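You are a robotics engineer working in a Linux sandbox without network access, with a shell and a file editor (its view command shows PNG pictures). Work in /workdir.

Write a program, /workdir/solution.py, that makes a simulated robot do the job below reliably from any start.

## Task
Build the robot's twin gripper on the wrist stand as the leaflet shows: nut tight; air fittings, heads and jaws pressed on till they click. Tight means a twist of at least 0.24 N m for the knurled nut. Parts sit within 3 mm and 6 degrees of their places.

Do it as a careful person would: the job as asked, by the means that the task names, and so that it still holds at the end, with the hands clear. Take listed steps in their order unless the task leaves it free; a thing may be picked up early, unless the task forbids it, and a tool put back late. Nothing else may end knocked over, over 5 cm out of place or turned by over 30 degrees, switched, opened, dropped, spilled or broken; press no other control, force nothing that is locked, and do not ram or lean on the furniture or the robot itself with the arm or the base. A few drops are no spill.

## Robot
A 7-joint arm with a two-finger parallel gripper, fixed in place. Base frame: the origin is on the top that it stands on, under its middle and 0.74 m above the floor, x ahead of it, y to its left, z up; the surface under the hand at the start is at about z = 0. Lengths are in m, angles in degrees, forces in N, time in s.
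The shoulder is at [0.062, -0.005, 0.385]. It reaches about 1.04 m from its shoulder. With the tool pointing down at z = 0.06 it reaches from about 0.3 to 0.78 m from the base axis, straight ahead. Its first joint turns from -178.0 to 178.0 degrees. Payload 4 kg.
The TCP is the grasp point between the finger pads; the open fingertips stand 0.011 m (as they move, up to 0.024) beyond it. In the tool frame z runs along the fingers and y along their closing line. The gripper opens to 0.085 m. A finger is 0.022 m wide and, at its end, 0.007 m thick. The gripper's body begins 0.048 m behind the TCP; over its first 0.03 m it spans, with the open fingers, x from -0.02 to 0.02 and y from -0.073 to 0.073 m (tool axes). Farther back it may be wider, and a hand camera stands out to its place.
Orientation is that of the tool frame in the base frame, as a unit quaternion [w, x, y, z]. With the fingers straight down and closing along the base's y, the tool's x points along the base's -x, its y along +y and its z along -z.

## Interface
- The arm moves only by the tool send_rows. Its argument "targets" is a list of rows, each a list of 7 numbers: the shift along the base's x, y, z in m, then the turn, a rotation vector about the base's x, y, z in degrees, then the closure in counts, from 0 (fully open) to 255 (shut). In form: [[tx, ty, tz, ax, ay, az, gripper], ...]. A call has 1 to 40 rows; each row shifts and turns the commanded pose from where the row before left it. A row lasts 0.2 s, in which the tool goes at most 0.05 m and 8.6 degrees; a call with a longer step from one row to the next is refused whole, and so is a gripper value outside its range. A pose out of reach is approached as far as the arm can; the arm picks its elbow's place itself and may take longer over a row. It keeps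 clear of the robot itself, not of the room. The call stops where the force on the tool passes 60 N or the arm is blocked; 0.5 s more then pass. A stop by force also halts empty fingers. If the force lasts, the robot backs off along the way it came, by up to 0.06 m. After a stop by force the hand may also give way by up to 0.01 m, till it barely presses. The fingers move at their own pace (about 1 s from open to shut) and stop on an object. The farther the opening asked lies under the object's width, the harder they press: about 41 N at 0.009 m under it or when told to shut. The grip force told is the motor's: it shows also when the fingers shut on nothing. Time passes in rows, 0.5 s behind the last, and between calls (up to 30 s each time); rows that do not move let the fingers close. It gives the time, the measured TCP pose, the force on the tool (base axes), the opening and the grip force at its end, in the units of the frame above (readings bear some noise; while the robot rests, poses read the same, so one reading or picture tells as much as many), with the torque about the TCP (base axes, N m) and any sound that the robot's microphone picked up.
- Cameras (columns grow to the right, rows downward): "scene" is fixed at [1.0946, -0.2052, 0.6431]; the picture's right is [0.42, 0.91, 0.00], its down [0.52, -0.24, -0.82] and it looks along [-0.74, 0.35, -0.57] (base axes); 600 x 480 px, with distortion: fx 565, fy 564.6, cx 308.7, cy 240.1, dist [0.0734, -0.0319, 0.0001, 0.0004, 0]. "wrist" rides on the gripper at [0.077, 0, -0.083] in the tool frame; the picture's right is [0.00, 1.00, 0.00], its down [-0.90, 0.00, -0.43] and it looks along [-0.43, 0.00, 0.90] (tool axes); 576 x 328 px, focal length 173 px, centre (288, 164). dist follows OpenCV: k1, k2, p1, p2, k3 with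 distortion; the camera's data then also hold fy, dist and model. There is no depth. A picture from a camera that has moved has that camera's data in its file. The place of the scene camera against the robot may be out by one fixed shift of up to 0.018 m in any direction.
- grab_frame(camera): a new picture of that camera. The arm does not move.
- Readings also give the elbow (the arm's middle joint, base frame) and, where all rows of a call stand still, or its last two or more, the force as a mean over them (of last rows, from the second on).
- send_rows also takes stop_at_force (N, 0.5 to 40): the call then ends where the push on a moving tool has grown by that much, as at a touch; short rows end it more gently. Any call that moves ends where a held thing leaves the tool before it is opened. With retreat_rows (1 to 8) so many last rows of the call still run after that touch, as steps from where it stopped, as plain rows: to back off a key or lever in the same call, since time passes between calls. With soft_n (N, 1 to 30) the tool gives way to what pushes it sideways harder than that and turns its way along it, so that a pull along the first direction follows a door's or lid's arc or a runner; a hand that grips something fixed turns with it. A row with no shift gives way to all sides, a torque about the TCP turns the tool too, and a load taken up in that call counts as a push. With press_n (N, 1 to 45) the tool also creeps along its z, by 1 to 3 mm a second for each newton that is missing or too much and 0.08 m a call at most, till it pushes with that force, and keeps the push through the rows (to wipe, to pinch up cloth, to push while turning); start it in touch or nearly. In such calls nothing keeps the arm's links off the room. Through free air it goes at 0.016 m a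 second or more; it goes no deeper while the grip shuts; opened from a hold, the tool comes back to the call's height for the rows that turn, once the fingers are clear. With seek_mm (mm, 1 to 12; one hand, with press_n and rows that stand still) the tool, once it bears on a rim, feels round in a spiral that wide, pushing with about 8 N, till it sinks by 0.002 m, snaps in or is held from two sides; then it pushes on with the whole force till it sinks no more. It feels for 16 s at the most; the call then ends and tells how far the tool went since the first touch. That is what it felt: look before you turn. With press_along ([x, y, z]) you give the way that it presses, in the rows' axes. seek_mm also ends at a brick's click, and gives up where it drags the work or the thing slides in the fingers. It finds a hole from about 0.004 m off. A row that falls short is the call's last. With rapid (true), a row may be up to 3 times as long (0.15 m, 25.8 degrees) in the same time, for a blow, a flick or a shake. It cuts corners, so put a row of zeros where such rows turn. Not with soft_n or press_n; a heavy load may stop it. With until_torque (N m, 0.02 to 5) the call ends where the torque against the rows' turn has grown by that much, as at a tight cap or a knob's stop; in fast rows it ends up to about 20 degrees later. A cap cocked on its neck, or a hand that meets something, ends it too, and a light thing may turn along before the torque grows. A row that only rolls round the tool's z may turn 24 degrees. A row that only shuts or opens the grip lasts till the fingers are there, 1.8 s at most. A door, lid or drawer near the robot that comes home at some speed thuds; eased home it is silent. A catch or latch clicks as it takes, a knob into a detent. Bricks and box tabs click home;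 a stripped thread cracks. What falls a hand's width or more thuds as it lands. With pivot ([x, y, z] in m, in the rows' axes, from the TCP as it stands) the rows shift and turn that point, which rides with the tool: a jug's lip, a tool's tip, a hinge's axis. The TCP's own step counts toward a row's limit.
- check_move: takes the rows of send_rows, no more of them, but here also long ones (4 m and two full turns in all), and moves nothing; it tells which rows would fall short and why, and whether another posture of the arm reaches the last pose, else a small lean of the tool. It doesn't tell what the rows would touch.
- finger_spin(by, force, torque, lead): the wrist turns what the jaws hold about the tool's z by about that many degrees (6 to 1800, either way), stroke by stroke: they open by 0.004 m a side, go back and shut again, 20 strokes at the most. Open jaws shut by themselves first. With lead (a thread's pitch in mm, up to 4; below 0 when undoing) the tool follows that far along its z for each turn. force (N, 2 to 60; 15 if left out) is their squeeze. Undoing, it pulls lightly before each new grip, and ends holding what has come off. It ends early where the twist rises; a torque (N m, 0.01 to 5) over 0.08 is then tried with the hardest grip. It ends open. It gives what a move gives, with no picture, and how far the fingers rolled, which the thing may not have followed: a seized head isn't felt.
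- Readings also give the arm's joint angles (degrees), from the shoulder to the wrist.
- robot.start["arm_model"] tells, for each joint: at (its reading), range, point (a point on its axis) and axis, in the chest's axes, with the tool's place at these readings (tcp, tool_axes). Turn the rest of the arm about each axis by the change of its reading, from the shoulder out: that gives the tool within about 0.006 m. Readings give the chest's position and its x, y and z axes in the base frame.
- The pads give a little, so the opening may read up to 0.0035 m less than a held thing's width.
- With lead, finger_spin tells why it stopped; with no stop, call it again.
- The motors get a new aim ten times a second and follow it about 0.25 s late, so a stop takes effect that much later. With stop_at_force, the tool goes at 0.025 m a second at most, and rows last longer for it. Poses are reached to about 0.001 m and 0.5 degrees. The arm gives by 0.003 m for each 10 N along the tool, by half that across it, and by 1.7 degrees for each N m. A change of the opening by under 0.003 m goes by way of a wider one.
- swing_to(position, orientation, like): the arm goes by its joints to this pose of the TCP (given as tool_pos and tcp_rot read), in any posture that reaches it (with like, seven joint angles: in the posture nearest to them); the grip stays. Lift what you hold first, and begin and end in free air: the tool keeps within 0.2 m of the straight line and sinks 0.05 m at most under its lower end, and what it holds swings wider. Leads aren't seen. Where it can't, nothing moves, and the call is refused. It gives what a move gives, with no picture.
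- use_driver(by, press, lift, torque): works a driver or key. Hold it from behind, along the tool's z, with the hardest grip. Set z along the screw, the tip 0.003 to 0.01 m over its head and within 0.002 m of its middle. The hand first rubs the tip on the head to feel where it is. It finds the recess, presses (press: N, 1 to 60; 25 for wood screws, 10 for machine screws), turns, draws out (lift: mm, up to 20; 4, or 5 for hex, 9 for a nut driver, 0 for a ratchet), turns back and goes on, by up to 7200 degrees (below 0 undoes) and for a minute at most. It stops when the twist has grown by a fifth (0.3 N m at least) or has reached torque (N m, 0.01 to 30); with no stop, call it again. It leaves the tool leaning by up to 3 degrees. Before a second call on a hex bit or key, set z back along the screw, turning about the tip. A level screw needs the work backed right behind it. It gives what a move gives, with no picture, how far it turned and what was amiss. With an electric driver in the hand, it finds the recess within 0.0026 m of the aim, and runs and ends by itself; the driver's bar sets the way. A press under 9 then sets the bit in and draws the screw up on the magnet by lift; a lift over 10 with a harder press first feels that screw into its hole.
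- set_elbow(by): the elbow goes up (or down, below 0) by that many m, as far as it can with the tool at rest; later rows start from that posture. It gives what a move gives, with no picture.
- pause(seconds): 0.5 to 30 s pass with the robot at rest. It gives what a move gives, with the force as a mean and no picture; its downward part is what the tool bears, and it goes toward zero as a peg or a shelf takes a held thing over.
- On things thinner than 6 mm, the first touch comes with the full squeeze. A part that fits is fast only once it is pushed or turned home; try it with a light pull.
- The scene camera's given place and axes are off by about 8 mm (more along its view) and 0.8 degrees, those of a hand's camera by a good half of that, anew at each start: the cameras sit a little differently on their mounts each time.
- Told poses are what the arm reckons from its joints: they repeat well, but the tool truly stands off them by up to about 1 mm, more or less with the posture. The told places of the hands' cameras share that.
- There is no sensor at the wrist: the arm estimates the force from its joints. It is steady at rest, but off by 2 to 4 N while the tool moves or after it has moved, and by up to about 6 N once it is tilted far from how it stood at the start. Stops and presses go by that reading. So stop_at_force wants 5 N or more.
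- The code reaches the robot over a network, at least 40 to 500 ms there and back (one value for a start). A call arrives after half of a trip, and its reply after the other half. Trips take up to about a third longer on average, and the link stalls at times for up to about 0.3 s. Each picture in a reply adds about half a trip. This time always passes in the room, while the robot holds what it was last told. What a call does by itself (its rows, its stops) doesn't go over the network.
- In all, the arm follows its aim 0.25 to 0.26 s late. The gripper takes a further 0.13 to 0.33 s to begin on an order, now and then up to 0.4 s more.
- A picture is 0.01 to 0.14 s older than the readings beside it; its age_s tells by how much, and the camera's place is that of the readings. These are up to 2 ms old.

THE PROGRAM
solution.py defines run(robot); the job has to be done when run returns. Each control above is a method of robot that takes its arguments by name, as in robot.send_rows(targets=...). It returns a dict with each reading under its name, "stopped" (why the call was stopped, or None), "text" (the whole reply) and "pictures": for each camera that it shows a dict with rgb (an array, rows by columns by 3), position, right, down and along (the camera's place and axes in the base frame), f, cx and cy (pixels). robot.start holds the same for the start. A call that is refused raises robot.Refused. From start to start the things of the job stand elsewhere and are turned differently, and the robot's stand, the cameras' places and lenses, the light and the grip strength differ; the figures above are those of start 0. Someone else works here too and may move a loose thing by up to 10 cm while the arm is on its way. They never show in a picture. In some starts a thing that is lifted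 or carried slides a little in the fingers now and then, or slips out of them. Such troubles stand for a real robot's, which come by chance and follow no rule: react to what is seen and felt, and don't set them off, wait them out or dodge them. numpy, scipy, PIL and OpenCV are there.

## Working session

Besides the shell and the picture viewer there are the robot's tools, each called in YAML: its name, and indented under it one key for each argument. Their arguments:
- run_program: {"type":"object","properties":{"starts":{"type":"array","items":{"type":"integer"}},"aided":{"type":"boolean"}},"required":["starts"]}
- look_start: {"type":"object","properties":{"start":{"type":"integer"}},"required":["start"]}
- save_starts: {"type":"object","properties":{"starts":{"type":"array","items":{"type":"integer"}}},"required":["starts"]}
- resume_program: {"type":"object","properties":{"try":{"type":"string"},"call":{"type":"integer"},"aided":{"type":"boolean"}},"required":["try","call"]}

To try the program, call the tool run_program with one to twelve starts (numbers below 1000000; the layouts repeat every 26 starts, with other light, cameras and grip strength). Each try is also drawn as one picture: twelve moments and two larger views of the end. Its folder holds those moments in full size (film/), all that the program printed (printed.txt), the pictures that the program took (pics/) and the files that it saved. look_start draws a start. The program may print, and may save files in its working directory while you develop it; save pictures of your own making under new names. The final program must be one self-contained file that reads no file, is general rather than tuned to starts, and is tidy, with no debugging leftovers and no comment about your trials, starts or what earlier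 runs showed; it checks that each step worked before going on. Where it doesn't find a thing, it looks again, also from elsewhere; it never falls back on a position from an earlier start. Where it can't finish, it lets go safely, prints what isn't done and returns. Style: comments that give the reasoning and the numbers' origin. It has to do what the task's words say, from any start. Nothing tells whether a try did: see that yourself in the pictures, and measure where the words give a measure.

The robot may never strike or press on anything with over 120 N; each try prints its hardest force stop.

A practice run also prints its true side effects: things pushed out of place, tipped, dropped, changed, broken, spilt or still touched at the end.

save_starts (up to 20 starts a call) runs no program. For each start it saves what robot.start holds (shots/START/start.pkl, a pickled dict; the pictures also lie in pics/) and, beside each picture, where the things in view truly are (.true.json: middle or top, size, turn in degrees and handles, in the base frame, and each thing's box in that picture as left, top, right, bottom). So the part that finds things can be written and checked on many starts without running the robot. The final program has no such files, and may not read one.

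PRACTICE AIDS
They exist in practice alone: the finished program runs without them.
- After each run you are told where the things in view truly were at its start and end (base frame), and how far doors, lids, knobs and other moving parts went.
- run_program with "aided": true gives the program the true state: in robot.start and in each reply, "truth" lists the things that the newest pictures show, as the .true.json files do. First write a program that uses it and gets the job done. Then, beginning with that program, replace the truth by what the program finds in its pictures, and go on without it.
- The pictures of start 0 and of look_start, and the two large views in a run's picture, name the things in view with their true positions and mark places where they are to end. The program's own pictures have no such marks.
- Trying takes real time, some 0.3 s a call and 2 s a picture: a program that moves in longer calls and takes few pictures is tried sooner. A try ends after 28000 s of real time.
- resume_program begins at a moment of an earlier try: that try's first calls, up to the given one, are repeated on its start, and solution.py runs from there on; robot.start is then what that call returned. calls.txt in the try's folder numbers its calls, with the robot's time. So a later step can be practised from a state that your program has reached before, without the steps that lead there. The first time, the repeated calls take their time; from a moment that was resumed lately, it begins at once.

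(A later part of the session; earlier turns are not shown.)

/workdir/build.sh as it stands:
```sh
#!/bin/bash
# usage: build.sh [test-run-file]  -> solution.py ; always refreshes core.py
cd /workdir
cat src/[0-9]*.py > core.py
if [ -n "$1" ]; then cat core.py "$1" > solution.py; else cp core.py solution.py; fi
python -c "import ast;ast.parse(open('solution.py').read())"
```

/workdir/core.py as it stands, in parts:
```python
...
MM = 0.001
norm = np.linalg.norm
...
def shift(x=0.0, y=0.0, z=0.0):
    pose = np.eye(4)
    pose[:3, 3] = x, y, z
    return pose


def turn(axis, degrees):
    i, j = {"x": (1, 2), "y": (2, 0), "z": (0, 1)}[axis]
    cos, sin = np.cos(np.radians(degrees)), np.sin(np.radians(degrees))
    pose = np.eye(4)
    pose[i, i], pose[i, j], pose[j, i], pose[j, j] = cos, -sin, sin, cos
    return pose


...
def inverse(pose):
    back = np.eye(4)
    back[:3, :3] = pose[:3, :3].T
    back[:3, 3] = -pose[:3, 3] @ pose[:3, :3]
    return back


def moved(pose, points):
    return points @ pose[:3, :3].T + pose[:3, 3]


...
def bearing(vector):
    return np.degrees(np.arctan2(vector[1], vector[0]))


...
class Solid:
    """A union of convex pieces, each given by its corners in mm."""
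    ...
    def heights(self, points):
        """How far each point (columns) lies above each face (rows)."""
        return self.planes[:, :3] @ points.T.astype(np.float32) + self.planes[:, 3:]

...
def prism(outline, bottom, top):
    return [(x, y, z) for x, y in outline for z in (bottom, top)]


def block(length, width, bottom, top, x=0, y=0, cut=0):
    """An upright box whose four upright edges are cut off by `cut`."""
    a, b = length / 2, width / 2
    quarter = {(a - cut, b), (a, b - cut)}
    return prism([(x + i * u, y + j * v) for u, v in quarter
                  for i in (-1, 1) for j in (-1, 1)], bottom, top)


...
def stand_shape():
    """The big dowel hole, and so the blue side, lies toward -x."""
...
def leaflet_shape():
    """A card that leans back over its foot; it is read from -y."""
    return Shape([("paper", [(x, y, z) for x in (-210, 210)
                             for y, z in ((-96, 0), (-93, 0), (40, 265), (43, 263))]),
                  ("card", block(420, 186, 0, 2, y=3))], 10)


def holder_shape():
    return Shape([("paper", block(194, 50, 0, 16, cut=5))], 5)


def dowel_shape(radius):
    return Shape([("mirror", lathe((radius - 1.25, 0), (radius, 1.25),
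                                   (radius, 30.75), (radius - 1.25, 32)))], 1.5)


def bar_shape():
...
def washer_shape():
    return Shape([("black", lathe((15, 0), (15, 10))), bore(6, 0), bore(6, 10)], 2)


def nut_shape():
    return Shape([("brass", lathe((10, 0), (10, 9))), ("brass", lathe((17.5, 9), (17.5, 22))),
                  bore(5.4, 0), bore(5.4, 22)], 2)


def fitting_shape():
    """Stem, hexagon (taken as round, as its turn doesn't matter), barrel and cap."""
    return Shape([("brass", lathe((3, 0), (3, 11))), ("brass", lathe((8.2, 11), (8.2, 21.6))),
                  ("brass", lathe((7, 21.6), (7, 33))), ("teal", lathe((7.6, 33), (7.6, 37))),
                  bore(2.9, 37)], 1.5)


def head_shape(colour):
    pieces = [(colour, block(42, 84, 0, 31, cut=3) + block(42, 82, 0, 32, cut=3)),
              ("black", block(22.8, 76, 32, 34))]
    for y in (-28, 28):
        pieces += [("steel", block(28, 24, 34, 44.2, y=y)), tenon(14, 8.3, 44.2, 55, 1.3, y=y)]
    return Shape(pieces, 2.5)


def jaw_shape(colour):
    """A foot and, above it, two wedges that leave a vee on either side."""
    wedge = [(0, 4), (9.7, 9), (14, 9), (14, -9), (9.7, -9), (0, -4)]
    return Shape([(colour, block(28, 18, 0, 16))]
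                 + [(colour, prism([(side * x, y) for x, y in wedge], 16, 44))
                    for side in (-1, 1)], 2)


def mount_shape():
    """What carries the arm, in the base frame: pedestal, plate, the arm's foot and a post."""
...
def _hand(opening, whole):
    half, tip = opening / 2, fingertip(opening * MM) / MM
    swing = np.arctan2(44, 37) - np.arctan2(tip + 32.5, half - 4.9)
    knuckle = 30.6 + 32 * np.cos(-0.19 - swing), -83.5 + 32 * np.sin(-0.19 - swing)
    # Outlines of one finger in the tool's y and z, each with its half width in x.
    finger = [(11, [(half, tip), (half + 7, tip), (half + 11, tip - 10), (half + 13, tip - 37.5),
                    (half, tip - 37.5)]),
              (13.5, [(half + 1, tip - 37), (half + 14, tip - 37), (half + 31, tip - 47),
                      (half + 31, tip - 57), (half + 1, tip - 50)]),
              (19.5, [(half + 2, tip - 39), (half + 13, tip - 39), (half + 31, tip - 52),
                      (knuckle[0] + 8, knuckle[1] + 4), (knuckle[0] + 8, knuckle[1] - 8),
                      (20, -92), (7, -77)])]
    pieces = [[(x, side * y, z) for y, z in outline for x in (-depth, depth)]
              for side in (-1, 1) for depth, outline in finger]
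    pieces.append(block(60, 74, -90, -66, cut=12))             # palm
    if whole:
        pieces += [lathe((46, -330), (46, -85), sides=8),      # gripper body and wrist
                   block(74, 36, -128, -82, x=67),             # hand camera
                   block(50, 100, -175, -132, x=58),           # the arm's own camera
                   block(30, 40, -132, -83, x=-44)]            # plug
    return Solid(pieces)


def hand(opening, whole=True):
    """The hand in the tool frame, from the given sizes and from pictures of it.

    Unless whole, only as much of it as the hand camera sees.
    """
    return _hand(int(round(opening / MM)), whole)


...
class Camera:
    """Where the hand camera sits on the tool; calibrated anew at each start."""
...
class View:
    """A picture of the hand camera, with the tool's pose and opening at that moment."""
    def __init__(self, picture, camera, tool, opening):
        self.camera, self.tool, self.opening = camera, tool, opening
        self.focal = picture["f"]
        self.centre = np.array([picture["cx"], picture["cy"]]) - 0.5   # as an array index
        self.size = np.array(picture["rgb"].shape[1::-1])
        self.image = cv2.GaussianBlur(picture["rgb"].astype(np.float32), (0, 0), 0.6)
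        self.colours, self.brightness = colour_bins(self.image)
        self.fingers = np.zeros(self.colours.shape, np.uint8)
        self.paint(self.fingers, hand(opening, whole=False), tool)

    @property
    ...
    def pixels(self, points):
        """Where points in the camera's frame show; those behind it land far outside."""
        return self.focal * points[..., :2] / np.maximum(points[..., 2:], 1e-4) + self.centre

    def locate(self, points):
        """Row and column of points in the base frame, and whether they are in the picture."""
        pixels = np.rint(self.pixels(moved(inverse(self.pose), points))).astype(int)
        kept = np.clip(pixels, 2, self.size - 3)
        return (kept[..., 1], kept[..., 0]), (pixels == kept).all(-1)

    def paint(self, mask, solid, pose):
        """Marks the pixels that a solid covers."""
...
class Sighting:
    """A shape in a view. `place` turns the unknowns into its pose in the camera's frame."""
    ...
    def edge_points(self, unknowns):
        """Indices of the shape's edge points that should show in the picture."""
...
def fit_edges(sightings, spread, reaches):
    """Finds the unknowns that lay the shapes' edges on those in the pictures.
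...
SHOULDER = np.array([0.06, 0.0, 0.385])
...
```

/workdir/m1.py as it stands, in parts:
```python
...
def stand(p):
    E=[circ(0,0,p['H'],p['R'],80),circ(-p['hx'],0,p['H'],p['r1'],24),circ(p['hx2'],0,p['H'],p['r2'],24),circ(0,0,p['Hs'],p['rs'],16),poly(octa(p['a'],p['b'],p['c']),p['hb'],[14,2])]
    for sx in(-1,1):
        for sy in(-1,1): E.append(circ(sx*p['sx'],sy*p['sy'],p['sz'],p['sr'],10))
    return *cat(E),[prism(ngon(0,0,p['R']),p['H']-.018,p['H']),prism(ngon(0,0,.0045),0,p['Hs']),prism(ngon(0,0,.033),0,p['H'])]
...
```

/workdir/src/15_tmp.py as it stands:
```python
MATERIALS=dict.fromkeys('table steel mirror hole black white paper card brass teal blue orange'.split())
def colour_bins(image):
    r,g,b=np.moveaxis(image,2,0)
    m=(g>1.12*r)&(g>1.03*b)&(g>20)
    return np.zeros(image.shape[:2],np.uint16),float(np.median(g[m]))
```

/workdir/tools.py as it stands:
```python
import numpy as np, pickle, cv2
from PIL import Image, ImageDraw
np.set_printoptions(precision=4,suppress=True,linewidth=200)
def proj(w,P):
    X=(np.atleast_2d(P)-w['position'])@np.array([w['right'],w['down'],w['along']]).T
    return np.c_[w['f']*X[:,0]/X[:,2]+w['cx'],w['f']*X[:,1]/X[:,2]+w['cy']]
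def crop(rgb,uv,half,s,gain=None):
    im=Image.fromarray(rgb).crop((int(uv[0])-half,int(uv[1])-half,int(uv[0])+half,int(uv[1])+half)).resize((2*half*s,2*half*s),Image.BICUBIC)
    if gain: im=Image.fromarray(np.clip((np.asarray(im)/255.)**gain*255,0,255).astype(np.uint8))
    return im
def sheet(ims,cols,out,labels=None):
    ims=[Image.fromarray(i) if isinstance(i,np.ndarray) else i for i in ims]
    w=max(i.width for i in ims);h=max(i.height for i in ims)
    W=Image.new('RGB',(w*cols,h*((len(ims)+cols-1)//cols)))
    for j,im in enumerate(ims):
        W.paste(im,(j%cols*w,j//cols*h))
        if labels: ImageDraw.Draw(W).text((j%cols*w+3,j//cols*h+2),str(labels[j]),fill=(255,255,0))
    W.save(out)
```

View /workdir/v/a.png

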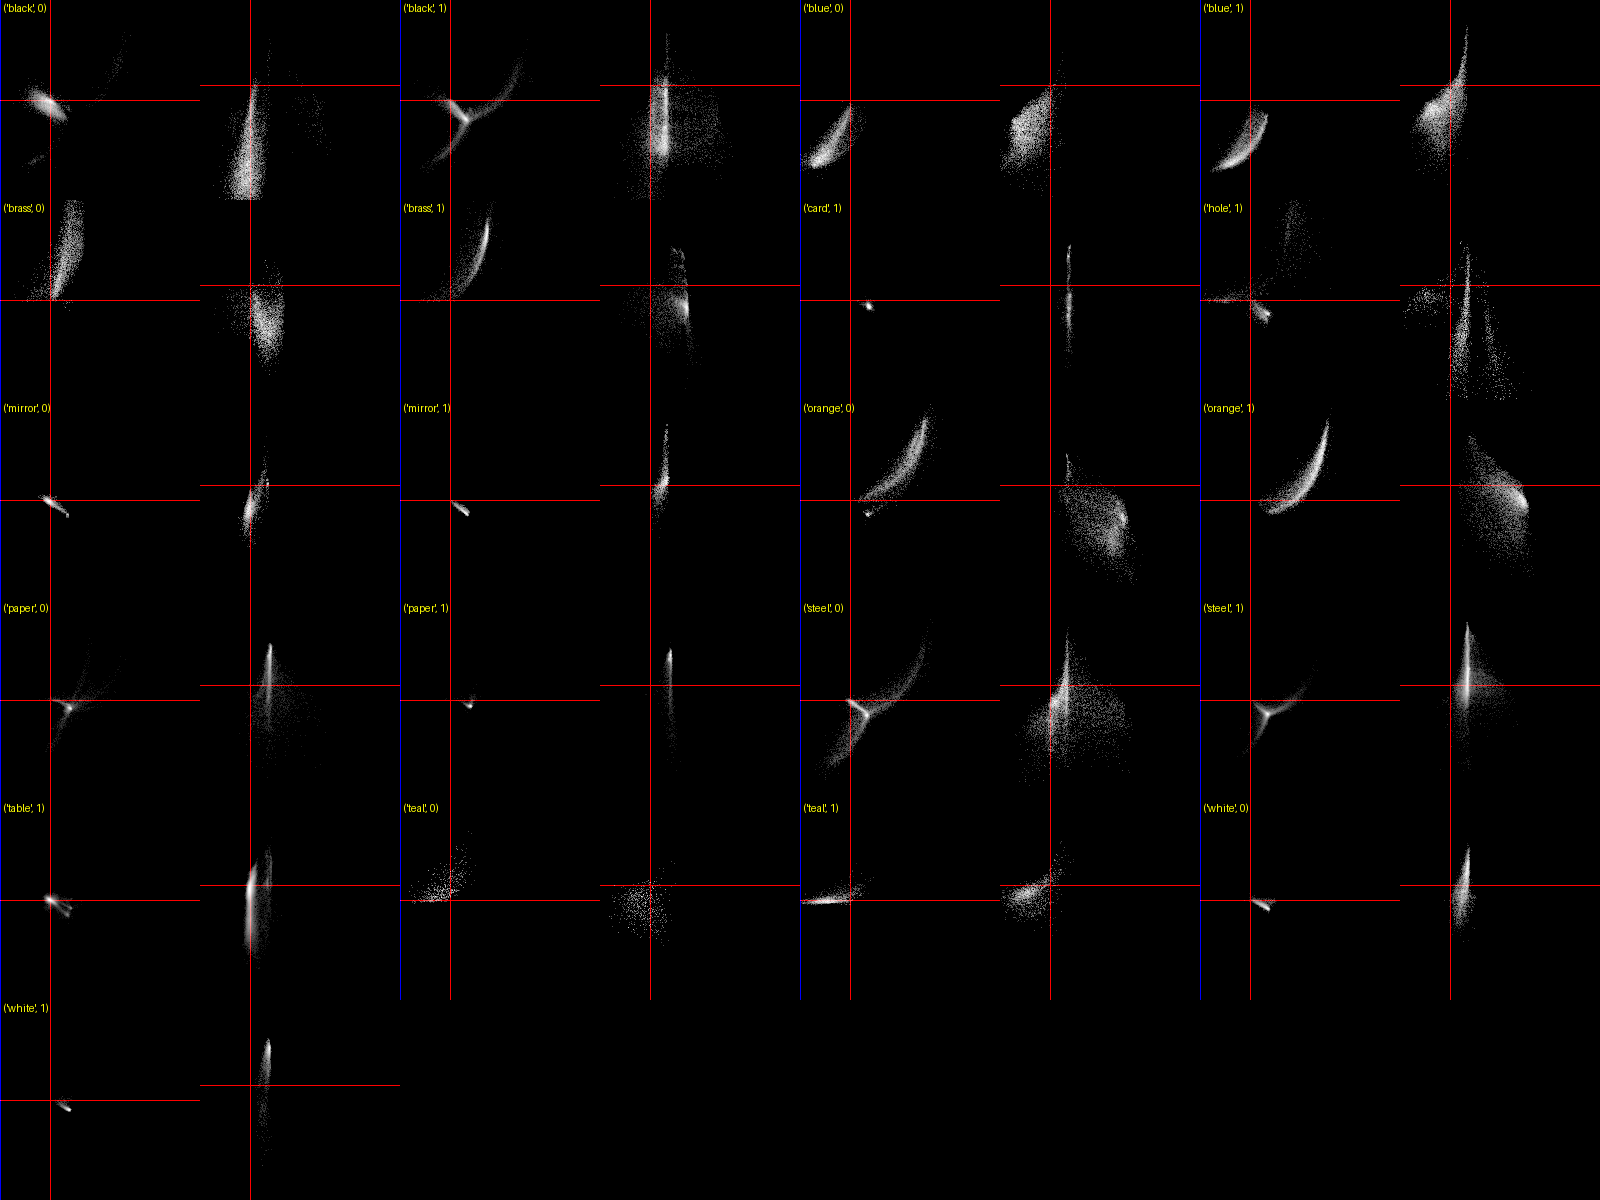

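```bash
cd /workdir && rm src/15_tmp.py && cat > src/15_colours.py <<'E'
# ----------------------------------------------------------------- colours

# A colour is log(red/green), log(blue/green) and log(brightness), each less the table's,
# which cancels the light and the camera's cast. Each entry is (mean, spread), measured on
# pictures of the things: first for faces that look up, then for those that look sideways
# and pick up the table's green. The dowels' sides mirror it outright.
STEEL_TOP = (0.21, 0.17, 0.15), (0.035, 0.03, 0.4)
MATERIALS = {
    "steel": (STEEL_TOP, ((0.08, 0.08, -0.35), (0.08, 0.07, 0.3))),
    "mirror": (STEEL_TOP, ((0.0, 0.025, -0.4), (0.05, 0.035, 0.18))),
    "black": (((0.18, 0.2, -0.95), (0.06, 0.06, 0.3)), ((-0.02, 0.05, -1.5), (0.09, 0.08, 0.4))),
    "white": (((0.22, 0.11, 0.6), (0.03, 0.025, 0.2)), ((0.19, 0.08, 0.05), (0.04, 0.03, 0.3))),
    "paper": (((0.25, 0.08, 0.45), (0.03, 0.025, 0.3)), ((0.24, 0.09, 0.1), (0.05, 0.04, 0.45))),
    "brass": (((0.43, -0.72, -0.3), (0.08, 0.22, 0.25)), ((0.2, -0.6, -0.7), (0.12, 0.3, 0.3))),
    "teal": (((-0.28, 0.01, -0.1), (0.13, 0.05, 0.2)), ((-0.2, -0.05, -0.4), (0.14, 0.1, 0.25))),
    "blue": (((-0.12, 0.65, -0.4), (0.16, 0.18, 0.3)), ((-0.28, 0.65, -0.8), (0.15, 0.2, 0.3))),
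    "orange": (((0.8, -0.35, -0.25), (0.17, 0.25, 0.3)), ((0.75, -0.55, -0.7), (0.2, 0.3, 0.35))),
    "hole": (((0.15, 0.05, -1.0), (0.2, 0.4, 0.6)),) * 2,
}
# The table itself, by share of its area: lit, in shadow, and under a lamp's glare.
TABLE_COLOURS = ((0.72, (0, 0, 0), (0.022, 0.018, 0.12)),
                 (0.22, (-0.01, 0, -0.45), (0.03, 0.025, 0.33)),
                 (0.06, (0.04, 0.03, 0.15), (0.03, 0.025, 0.15)))
ODD_COLOUR = 0.02       # the density of anything else: a share of 0.3 over the whole range
# Colours are looked up in bins, which are finest near the table's own tint.
TINTS = 0.1 * np.sinh(np.linspace(-3.3, 3.3, 49))
SHADES = np.linspace(-2.4, 1.2, 25)


def colour_tables():
    """For each bin: how well it agrees with each material (-1 to 1), and if it is no table.

    Rows go by material, sideways and then upward. Bin 0 stands for a pixel that tells nothing.
    """
    bins = np.stack(np.meshgrid(TINTS, TINTS, SHADES, indexing="ij"), -1).reshape(-1, 3)

    def density(mean, spread):
        return np.exp(-(((bins - mean) / spread) ** 2).sum(1) / 2) / np.prod(spread) / 15.75

    table = sum(share * density(*colour) for share, *colour in TABLE_COLOURS)
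    rows = []
    for top, side in MATERIALS.values():
        for upward in (0.25, 0.85):
            own = upward * density(*top) + (1 - upward) * density(*side)
            rows.append((own - table - ODD_COLOUR) / (own + table + ODD_COLOUR))
    agreement, foreign = np.array(rows, np.float32), table < ODD_COLOUR
    agreement[:, 0], foreign[0] = 0, False
    return agreement, foreign


AGREEMENT, FOREIGN = colour_tables()


def colour_bins(image):
    """Each pixel's colour bin, the table's brightness, and a mask of the bare table."""
    logs = np.log(image + 6)        # the 6 calms the grain of dark pixels
    red, blue, shade = logs[..., 0] - logs[..., 1], logs[..., 2] - logs[..., 1], logs.mean(2)
    # Under every cast the table is greener than this, and nothing else of any size is.
    green = (red < -0.1) & (blue < 0.03) & (red + blue < -0.25) & (image[..., 1] > 20)
    if green.mean() < 0.005:
        return np.zeros(green.shape, np.uint16), float(image.mean()), green
    red, blue = red - np.median(red[green]), blue - np.median(blue[green])
    bare = green & (np.hypot(red, blue) < 0.06)
    # The arm casts wide soft shadows, so brightness is judged against the table nearby.
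    sums = np.dstack([bare * shade, bare]).astype(np.float32)[::4, ::4]
    sums = cv2.GaussianBlur(sums, (0, 0), 8) + np.float32([np.median(shade[green]), 1]) / 50
    shade = shade - cv2.resize(sums[..., 0] / sums[..., 1], shade.shape[::-1])
    index = [np.searchsorted((marks[1:] + marks[:-1]) / 2, values)
             for marks, values in ((TINTS, red), (TINTS, blue), (SHADES, shade))]
    bins = np.ravel_multi_index(index, (len(TINTS), len(TINTS), len(SHADES)))
    return bins.astype(np.uint16), float(np.median(image[..., 1][green])), bare


E
python - <<'E'
s=open('src/20_shapes.py').read()
s=s.replace('''for y, z in ((-96, 0), (-93, 0), (40, 265), (43, 263))]),
                  ("card", block(420, 186, 0, 2, y=3))], 10)''','''for y, z in ((-96, 2), (-92, 0), (50, 265), (54, 263))]),
                  ("paper", block(420, 186, 0, 3, y=3))], 8)''')
s=s.replace("pieces.append(block(60, 74, -90, -66, cut=12))             # palm","pieces.append(block(76, 76, -90, -68, cut=16))             # palm")
open('src/20_shapes.py','w').write(s)
s=open('src/30_vision.py').read()
s=s.replace('''        self.colours, self.brightness = colour_bins(self.image)
        self.fingers = np.zeros(self.colours.shape, np.uint8)
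        self.paint(self.fingers, hand(opening, whole=False), tool)
''','''        self.colours, self.brightness, self.bare = colour_bins(self.image)
''')
s+='''def match_colours(shape, poses, evidence, count):
    """How well the shape's colours agree with the pictures, for each of the poses.

    `evidence` pairs views with their colour bins, and `count` points of the surface are
    tried. Returns three sums over pixels: the agreement, the area that could be judged,
    and the area that faces the cameras.
    """
    chosen = np.linspace(0, len(shape.skin) - 1, count).astype(int)
    patch = shape.step ** 2 * len(shape.skin) / count
    axes = np.float32(poses[:, :3, :3].transpose(0, 2, 1))
    points = np.float32(shape.skin[chosen] @ axes + poses[:, None, :3, 3])
    normals = np.float32(shape.normals[chosen]) @ axes
    rows = 2 * shape.materials[chosen] + (normals[..., 2] > 0.45)
    sums = np.zeros((3, len(poses)))
    for view, colours in evidence:
        rays = np.float32(view.pose[:3, 3]) - points
        area = (np.maximum(np.einsum("pnk,pnk->pn", rays, normals), 0)
                * np.einsum("pnk,pnk->pn", rays, rays) ** -1.5 * patch * view.focal ** 2)
        where, inside = view.locate(points)
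        bins = colours[where] * inside
        sums += [(area * factor).sum(1) for factor in (AGREEMENT[rows, bins], bins > 0, 1)]
    return sums


'''
open('src/30_vision.py','w').write(s)
E
cat > src/35_things.py <<'E'
# ------------------------------------------------------------------ things

@dataclass
class Grip:
    """A way to hold a part: the pads close on its upright axis between two heights."""
    across: float           # bearing of the closing line, in the part's own frame
    width: float            # these four in mm
    low: float
    high: float
    offset: float = 0       # along the part's x, for a long part
    cost: float = 0         # how much worse than the best way it holds


@dataclass(eq=False)
class Kind:
    name: str
    shape: Shape
    period: int                 # it looks the same after this turn; 15 stands for round
    grips: tuple = ()
    falls: tuple = ()           # (axis, degrees) of the other ways it can come to lie
    reversible: bool = False    # whether it is the same upside down
    clicks: bool = False
    sunk: float = 0             # mm: how much of it the fingers must leave free at its seat
    lead_in: float = 0          # mm: how far above its seat it first meets the assembly

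    def rests(self):
        """Its poses at rest on the table, upright first, each with its middle over 0."""
        result = []
        for axis, degrees in (("x", 0),) + self.falls:
            corners = moved(turn(axis, degrees), self.shape.corners)
            x, y, _ = moved(turn(axis, degrees), self.shape.middle)
            result.append(shift(-x, -y, -corners[:, 2].min()) @ turn(axis, degrees))
        return result

    def twins(self, reversed_too=False):
        """The motions that map it onto itself."""
        turns = [turn("z", degrees) for degrees in range(0, 360, self.period)]
        if reversed_too and self.reversible:
            over = shift(z=2 * self.shape.middle[2]) @ turn("y", 180)
            turns += [over @ one for one in turns]
        return turns


@dataclass(eq=False)
class Thing:
    kind: Kind
    pose: np.ndarray = None     # None while it isn't known, or is in the hand
    seated: bool = False
    tries: list = field(default_factory=list)       # tool poses from which a grasp failed

    @property
    def middle(self):
        return moved(self.pose, self.kind.shape.middle)


SIDE, END, OVER = ("y", 90), ("x", 90), ("y", 180)
LEAFLET = Kind("leaflet", leaflet_shape(), 360)
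STAND = Kind("wrist stand", stand_shape(), 180)
HOLDER = Kind("dowel holder", holder_shape(), 180)
MOUNT = Kind("robot's mount", mount_shape(), 360)
THICK_DOWEL, THIN_DOWEL = (
    Kind(name, dowel_shape(width / 2), 15, (Grip(90, width, 1.5, 30.5),), (SIDE,),
         reversible=True, sunk=13, lead_in=13)
    for name, width in (("thick dowel", 16), ("thin dowel", 12)))
BAR = Kind("carrier bar", bar_shape(), 360,
           tuple(Grip(across, 44, 0, 12, offset, abs(offset) / 15)
                 for across in (90, -90) for offset in (0, 20, -20, 40, -40, 70, -70)),
           (("x", 180),), lead_in=36)
WASHER = Kind("thick washer", washer_shape(), 15, (Grip(90, 30, 0, 10),), (SIDE,),
              reversible=True, lead_in=24)
NUT = Kind("knurled nut", nut_shape(), 15, (Grip(90, 35.5, 9, 22),), (SIDE, OVER),
           sunk=6, lead_in=5)
FITTING = Kind("air fitting", fitting_shape(), 15, (Grip(90, 15, 22, 37),), (SIDE, OVER),
               clicks=True, sunk=11, lead_in=10)
BLUE_HEAD, ORANGE_HEAD = (
    Kind(colour + " gripper head", head_shape(colour), 180,
         (Grip(0, 42, 4, 31), Grip(90, 64.3, 45, 54, cost=3)), (SIDE, END, OVER),
         clicks=True, sunk=15, lead_in=9)
    for colour in ("blue", "orange"))
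BLACK_JAW, WHITE_JAW = (
    Kind(colour + " vee jaw", jaw_shape(colour), 180,
         (Grip(0, 28, 12, 43), Grip(90, 18, 2, 16, cost=1)), (END, SIDE, OVER),
         clicks=True, lead_in=11)
    for colour in ("black", "white"))

# The leaflet's steps, each with the part's seat in the stand's frame (mm, from the shapes
# and from where the parts come to rest). The nut's seat is where it meets the thread.
STEPS = [(kind, shift(x * MM, y * MM, z * MM)) for kind, x, y, z in (
    (THICK_DOWEL, -31, 0, 47), (THIN_DOWEL, 31, 0, 47), (BAR, 0, 0, 60), (WASHER, 0, 0, 72),
    (NUT, 0, 0, 91), (FITTING, -113, 0, 62), (FITTING, 113, 0, 62),
    (BLUE_HEAD, -69, 0, 72), (ORANGE_HEAD, 69, 0, 72),
    (BLACK_JAW, -69, -28, 116), (BLACK_JAW, -69, 28, 116),
    (WHITE_JAW, 69, -28, 116), (WHITE_JAW, 69, 28, 116))]


E
cat > src/50_world.py <<'E'
# ------------------------------------------------------------------- world

def inside(polygon, points):
    """How far the points lie inside a convex outline, given by its sides' equations."""
    return -(points[..., :2] @ polygon[:, :2].T + polygon[:, 2]).max(-1)


def table_points(bare, focal, centre, pose):
    """Where the bare table of a picture lies, as far out as the arm can get."""
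    solid = cv2.erode(bare.astype(np.uint8), np.ones((9, 9), np.uint8))
    rows, columns = np.nonzero(solid[::4, ::4])
    rays = np.column_stack([(4 * np.column_stack([columns, rows]) - centre) / focal,
                            np.ones(len(rows))]) @ pose[:3, :3].T
    rays = rays[rays[:, 2] < -0.3 * norm(rays, axis=1)]
    points = (pose[:3, 3] - rays * pose[2, 3] / rays[:, 2:])[:, :2]
    return points[norm(points, axis=1) < 1.3]


def table_grid(table, step):
    """Points of the table's top within the arm's reach, a step apart."""
    marks = np.arange(-1.1, 1.1, step)
    points = np.stack(np.meshgrid(marks, marks, [0.0]), -1).reshape(-1, 3)
    points = points[norm(points[:, :2] - SHOULDER[:2], axis=1) < 1.04]
    return points[inside(table, points) > 0]


class World:
    """What is known of the table and the things on it, and the pictures it rests on."""

    def __init__(self):
        self.camera = Camera()
        self.views = []
        self.table_corners, self.table = np.zeros((0, 2)), None
        self.leaflet, self.stand = Thing(LEAFLET), Thing(STAND)
        self.parts = [Thing(kind) for kind, _ in STEPS]
        self.things = [Thing(MOUNT, np.eye(4)), self.leaflet, self.stand, Thing(HOLDER)]
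        self.things += self.parts

    def known(self, *but):
        return [thing for thing in self.things if thing.pose is not None and thing not in but]

    def missing(self):
        return [thing for thing in self.things if thing.pose is None]

    def widen_table(self, points):
        points = np.vstack([self.table_corners, points])
        if len(points) > 3:
            hull = ConvexHull(points)
            self.table_corners, self.table = points[hull.vertices], hull.equations

    def add_view(self, view):
        # A dozen pictures cover the table twice over; older ones only cost time.
        self.views = self.views[-11:] + [view]
        self.widen_table(table_points(view.bare, view.focal, view.centre, view.pose))

    def evidence(self, view, *but):
        """The view's colour bins, blank where the hand, known things or the room show."""
        blank = np.zeros(view.colours.shape, np.uint8)
        view.paint(blank, hand(view.opening, whole=False), view.tool)
        for thing in self.known(*but):
            view.paint(blank, thing.kind.shape, thing.pose)
        top = np.zeros_like(blank)
        view.paint(top, Solid([prism(self.table_corners / MM, -1, 0)]), np.eye(4))
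        return view, view.colours * (cv2.dilate(blank | (top == 0), np.ones((5, 5))) == 0)

    def sightings(self, thing, views, place):
        """The thing in these views, for fit_edges; `place` turns unknowns into its pose."""
        others = [(other.kind.shape, other.pose) for other in self.known(thing)]
        return [Sighting(view, thing.kind.shape,
                         lambda x, back=inverse(view.pose): back @ place(x), others)
                for view in views]

    def refit(self, thing, pose, views, reaches, doubt=0.004):
        """The pose shifted and turned on the table to fit the edges, and the share that fits."""
        centre = moved(pose, thing.kind.shape.middle)
        is_round = thing.kind.period == 15 and abs(pose[2, 2]) > 0.99

        def place(x):
            return (shift(*(centre + [x[0], x[1], 0])) @ turn("z", x[2]) @ shift(*-centre)
                    @ pose)

        swing = 0.01 if is_round else np.degrees(doubt / thing.kind.shape.radius)
        unknowns, share = fit_edges(self.sightings(thing, views, place),
                                    (doubt, doubt, swing), reaches)
        return place(unknowns), share

    def strangers(self, evidence):
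        """Points of the table above which the pictures show something not yet known."""
        points = table_grid(self.table, 0.003)
        found = np.zeros(len(points), bool)
        # Of a dowel only the top differs from the table, so two heights are tried.
        for height in (0.010, 0.031):
            raised, votes, total = points + [0, 0, height], 0, 1e-9
            for view, colours in evidence:
                where, seen = view.locate(raised)
                bins = colours[where] * seen
                weight = (bins > 0) / ((raised - view.pose[:3, 3]) ** 2).sum(1) ** 2
                votes, total = votes + weight * FOREIGN[bins], total + weight
            found |= votes / total > 0.55
        return points[found]

    def best_guess(self, kind, rest, seeds, evidence):
        """The pose of a kind, resting so over one of the seeds, that its colours suit best."""
        shape = kind.shape
        footprint = np.ptp(moved(rest, shape.corners)[:, :2], axis=0)
        step = np.clip(footprint.min() / 4, 0.003, 0.025)
        seeds = seeds[np.unique(np.rint(seeds / step), axis=0, return_index=True)[1]]
        period = kind.period if rest[2, 2] > 0.99 else 360
        swing = min(np.degrees(step / footprint.max()) * 3, 30)
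        yaws = np.arange(0, period, swing) if period > 15 else np.zeros(1)

        def poses_at(spots):
            poses = np.array([turn("z", yaw) @ rest for yaw in np.unique(spots[:, 2])])
            poses = poses[np.unique(spots[:, 2], return_inverse=True)[1]]
            poses[:, :2, 3] += spots[:, :2]
            return poses

        def scores(spots, count):
            return np.concatenate([match_colours(shape, poses_at(batch), evidence, count)[0]
                                   for batch in np.array_split(spots, len(spots) // 2000 + 1)])

        spots = np.column_stack([np.repeat(seeds[:, :2], len(yaws), 0),
                                 np.tile(yaws, len(seeds))])
        spots = spots[np.argsort(-scores(spots, 60))[:60]]
        spots = spots[np.argsort(-scores(spots, 300))[:3]]
        moves = np.array(list(itertools.product((-step, 0, step), (-step, 0, step),
                                                (-swing, 0, swing) if period > 15 else (0,))))
        for scale in (1 / 2, 1 / 2, 1 / 4, 1 / 8):
            spots = (spots[:, None] + moves * scale).reshape(-1, 3)
            spots = spots[[scores(spots, 300).argmax()]]
        return poses_at(spots)[0]

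    def recognise(self, things, fallen=False):
        """Looks for these things in the pictures at hand. `fallen`: not only upright."""
        for _ in things:
            evidence = [self.evidence(view) for view in self.views]
            seeds = self.strangers(evidence)
            wanted = {thing.kind: thing for thing in things if thing.pose is None}
            guesses = []
            for kind, thing in wanted.items() if len(seeds) else ():
                for rest in kind.rests()[:None if fallen else 1]:
                    pose = self.best_guess(kind, rest, seeds, evidence)
                    guesses.append(self.judge(thing, pose, evidence))
            # What explains the most pixels goes first: a small shape can hide in a big thing.
            taken = []
            for score, thing, pose in sorted(guesses, key=lambda guess: -guess[0]):
                middle = moved(pose, thing.kind.shape.middle)
                if score > 0 and thing.pose is None and all(
                        norm(middle - other.middle)
                        > other.kind.shape.radius + thing.kind.shape.radius + 0.02
                        for other in taken):
                    thing.pose = pose
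                    taken.append(thing)
            if not taken:
                return

    def judge(self, thing, pose, evidence):
        """Fits a guess to the edges. Its score is 0 unless colours and edges bear it out."""
        shape = thing.kind.shape
        sums = np.array([match_colours(shape, pose[None], [one], 300)[:, 0] for one in evidence])
        best = [evidence[i][0] for i in np.argsort(-sums[:, 1])[:4] if sums[i, 1] > 0]
        pose, share = self.refit(thing, pose, best, (4, 2.5, 1.5))
        agreement, judged, _ = match_colours(shape, pose[None], evidence, 600)[:, 0]
        in_sight = (sums[:, 1] / sums[:, 2]).max()
        DEBUG(thing, pose, agreement, judged, share, in_sight)
        good = judged > 20 and in_sight > 0.3 and agreement > 0.3 * judged and share > 0.45
        return agreement * good, thing, pose


def DEBUG(*a): pass
E
./build.sh
cat > dev.py <<'E'
from tools import *
import core
from core import *
import glob,time
KINDS={k.name:k for k in vars(core).values() if isinstance(k,Kind)}
def tpose(t): return shift(t['centre'][0],t['centre'][1],t['foot_top_z'][0])@turn('z',t['yaw'])
def truths(L):
    out=[]
    for l in L:
        for t in l['truth'] or []:
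            if not any(o['name']==t['name'] and norm(np.array(o['centre'])-t['centre'])<0.004 for o in out): out.append(t)
    return out
def error(kind,pose,T):
    ts=[t for t in T if t['name']==kind.name]
    if not ts: return None
    m=moved(pose,kind.shape.middle); t=min(ts,key=lambda t:norm(t['centre']-m))
    p=kind.period; return ((m-t['centre'])[:2]*1000).round(1).tolist(), (0 if p==15 else round(float((bearing(pose[:,0])-t['yaw']+p/2)%p-p/2),1))
def overlay(view,items,scale=2,gamma=.6):
    im=Image.fromarray(((view.image/255.).clip(0,1)**gamma*255).astype('u1'));im=im.resize((im.width*scale,im.height*scale),Image.BICUBIC);D=ImageDraw.Draw(im)
    for i,(sh,T) in enumerate(items):
        s=Sighting(view,sh,lambda x:inverse(view.pose)@T,[o for j,o in enumerate(items) if j!=i])
        k=s.edge_points(None)
        for u in (view.pixels(moved(s.place(0),sh.edges[k]))+.5)*scale: D.point([u[0],u[1]],fill=(255,0,0))
    return im
E
cat > t1.py <<'E'
import sys
from dev import *
M=pickle.load(open('v/mounts.pkl','rb'))
for f in list(M)[int(sys.argv[1]):int(sys.argv[2])]:
    L=pickle.load(open(f,'rb')); W=World(); T=truths(L); t=time.time()
    for l in L: W.add_view(View(l['pic'],W.camera,l['pose'],l['width']))
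    def dbg(th,pose,a,j,s,i):
        if len(sys.argv)>3: print('   ',th.kind.name,pose[:2,3].round(3),error(th.kind,pose,T),round(a),round(a/max(j,1),2),round(s,2),round(i,2))
    core.DEBUG=dbg
    W.recognise([W.leaflet]); W.recognise([W.stand]); t1=time.time()-t
    W.camera.mount=M[f]
    for th in (W.leaflet,W.stand):
        if th.pose is not None: th.pose=W.refit(th,th.pose,W.views,(6,4,2))[0]
    W.recognise(W.missing())
    print(f,round(t1,1),round(time.time()-t,1),'missing',[th.kind.name for th in W.missing()],'stand',None if W.stand.pose is None else (W.stand.pose[:2,3].round(3),round(bearing(W.stand.pose[:,0]))))
    for th in W.known()[1:]:
        e=error(th.kind,th.pose,T)
        if e and (norm(e[0])>3 or abs(e[1])>6): print('  BAD',th.kind.name,e)
E
export OMP_NUM_THREADS=1; python t1.py 0 1 v
```

```text
    leaflet [0.445 0.492] None 8121 0.78 0.42 0.34
    wrist stand [0.449 0.197] None 10624 0.98 0.48 1.0
    leaflet [0.44  0.486] None 9399 0.87 0.87 0.36
    dowel holder [0.721 0.3  ] None 2636 0.99 0.97 1.0
    thick dowel [0.606 0.183] ([-109.2, 96.5], 0) 217 0.94 0.46 1.0
    thin dowel [0.608 0.183] ([-95.1, -185.4], 0) 144 0.95 0.33 1.0
    carrier bar [0.133 0.252] ([-0.0, 0.1], -0.5) 1326 0.69 0.81 0.94
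    thick washer [0.401 0.021] ([0.7, -0.6], 0) 375 0.77 0.84 1.0
    knurled nut [0.169 0.317] ([0.1, -0.2], 0) 222 0.89 0.94 1.0
    air fitting [0.747 0.151] ([0.3, -0.2], 0) 152 0.85 0.79 1.0
    blue gripper head [0.306 0.139] ([-0.1, -0.4], 0.1) 1498 0.74 0.72 1.0
    orange gripper head [0.413 0.09 ] ([0.4, 0.2], -0.4) 2103 0.66 0.76 1.0
    black vee jaw [0.405 0.023] ([-105.6, -305.1], 23.5) 242 0.38 0.4 1.0
    white vee jaw [0.578 0.059] ([0.3, -0.4], 0.0) 570 0.97 0.83 1.0
    dowel holder [0.721 0.3  ] None 2636 0.99 0.97 1.0
    thin dowel [0.714 0.085] ([10.5, -283.0], 0) 114 0.74 0.63 1.0
    carrier bar [0.133 0.252] ([-0.0, 0.1], -0.5) 1326 0.69 0.81 0.94
    thick washer [0.401 0.021] ([0.7, -0.6], 0) 375 0.77 0.84 1.0
    air fitting [0.586 0.322] ([-0.5, -0.2], 0) 127 0.82 0.82 1.0
    blue gripper head [0.306 0.139] ([-0.2, -0.4], 0.2) 1487 0.74 0.71 1.0
    black vee jaw [0.405 0.025] ([-106.2, -303.0], 45.9) 241 0.38 0.4 1.0
    white vee jaw [0.641 0.284] ([38.3, 94.9], -88.6) 458 1.0 0.32 1.0
    air fitting [0.586 0.322] ([-0.5, -0.2], 0) 127 0.82 0.82 1.0
    black vee jaw [0.051 0.324] ([-0.8, 1.1], -0.6) 171 0.74 0.72 1.0
    white vee jaw [0.609 0.195] ([6.0, 6.0], -89.2) 68 0.21 0.4 0.63
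    black vee jaw [-0.072  0.47 ] ([-124.3, 147.0], 9.8) 11 0.66 0.09 0.31
    white vee jaw [0.609 0.195] ([6.0, 6.0], -89.2) 68 0.21 0.4 0.63
runs/013_start104/log.pkl 0.8 8.8 missing ['black vee jaw', 'white vee jaw'] stand (array([0.45 , 0.195]), 0)
  BAD thick dowel ([-109.2, 96.5], 0)
  BAD thin dowel ([10.5, -283.0], 0)
```

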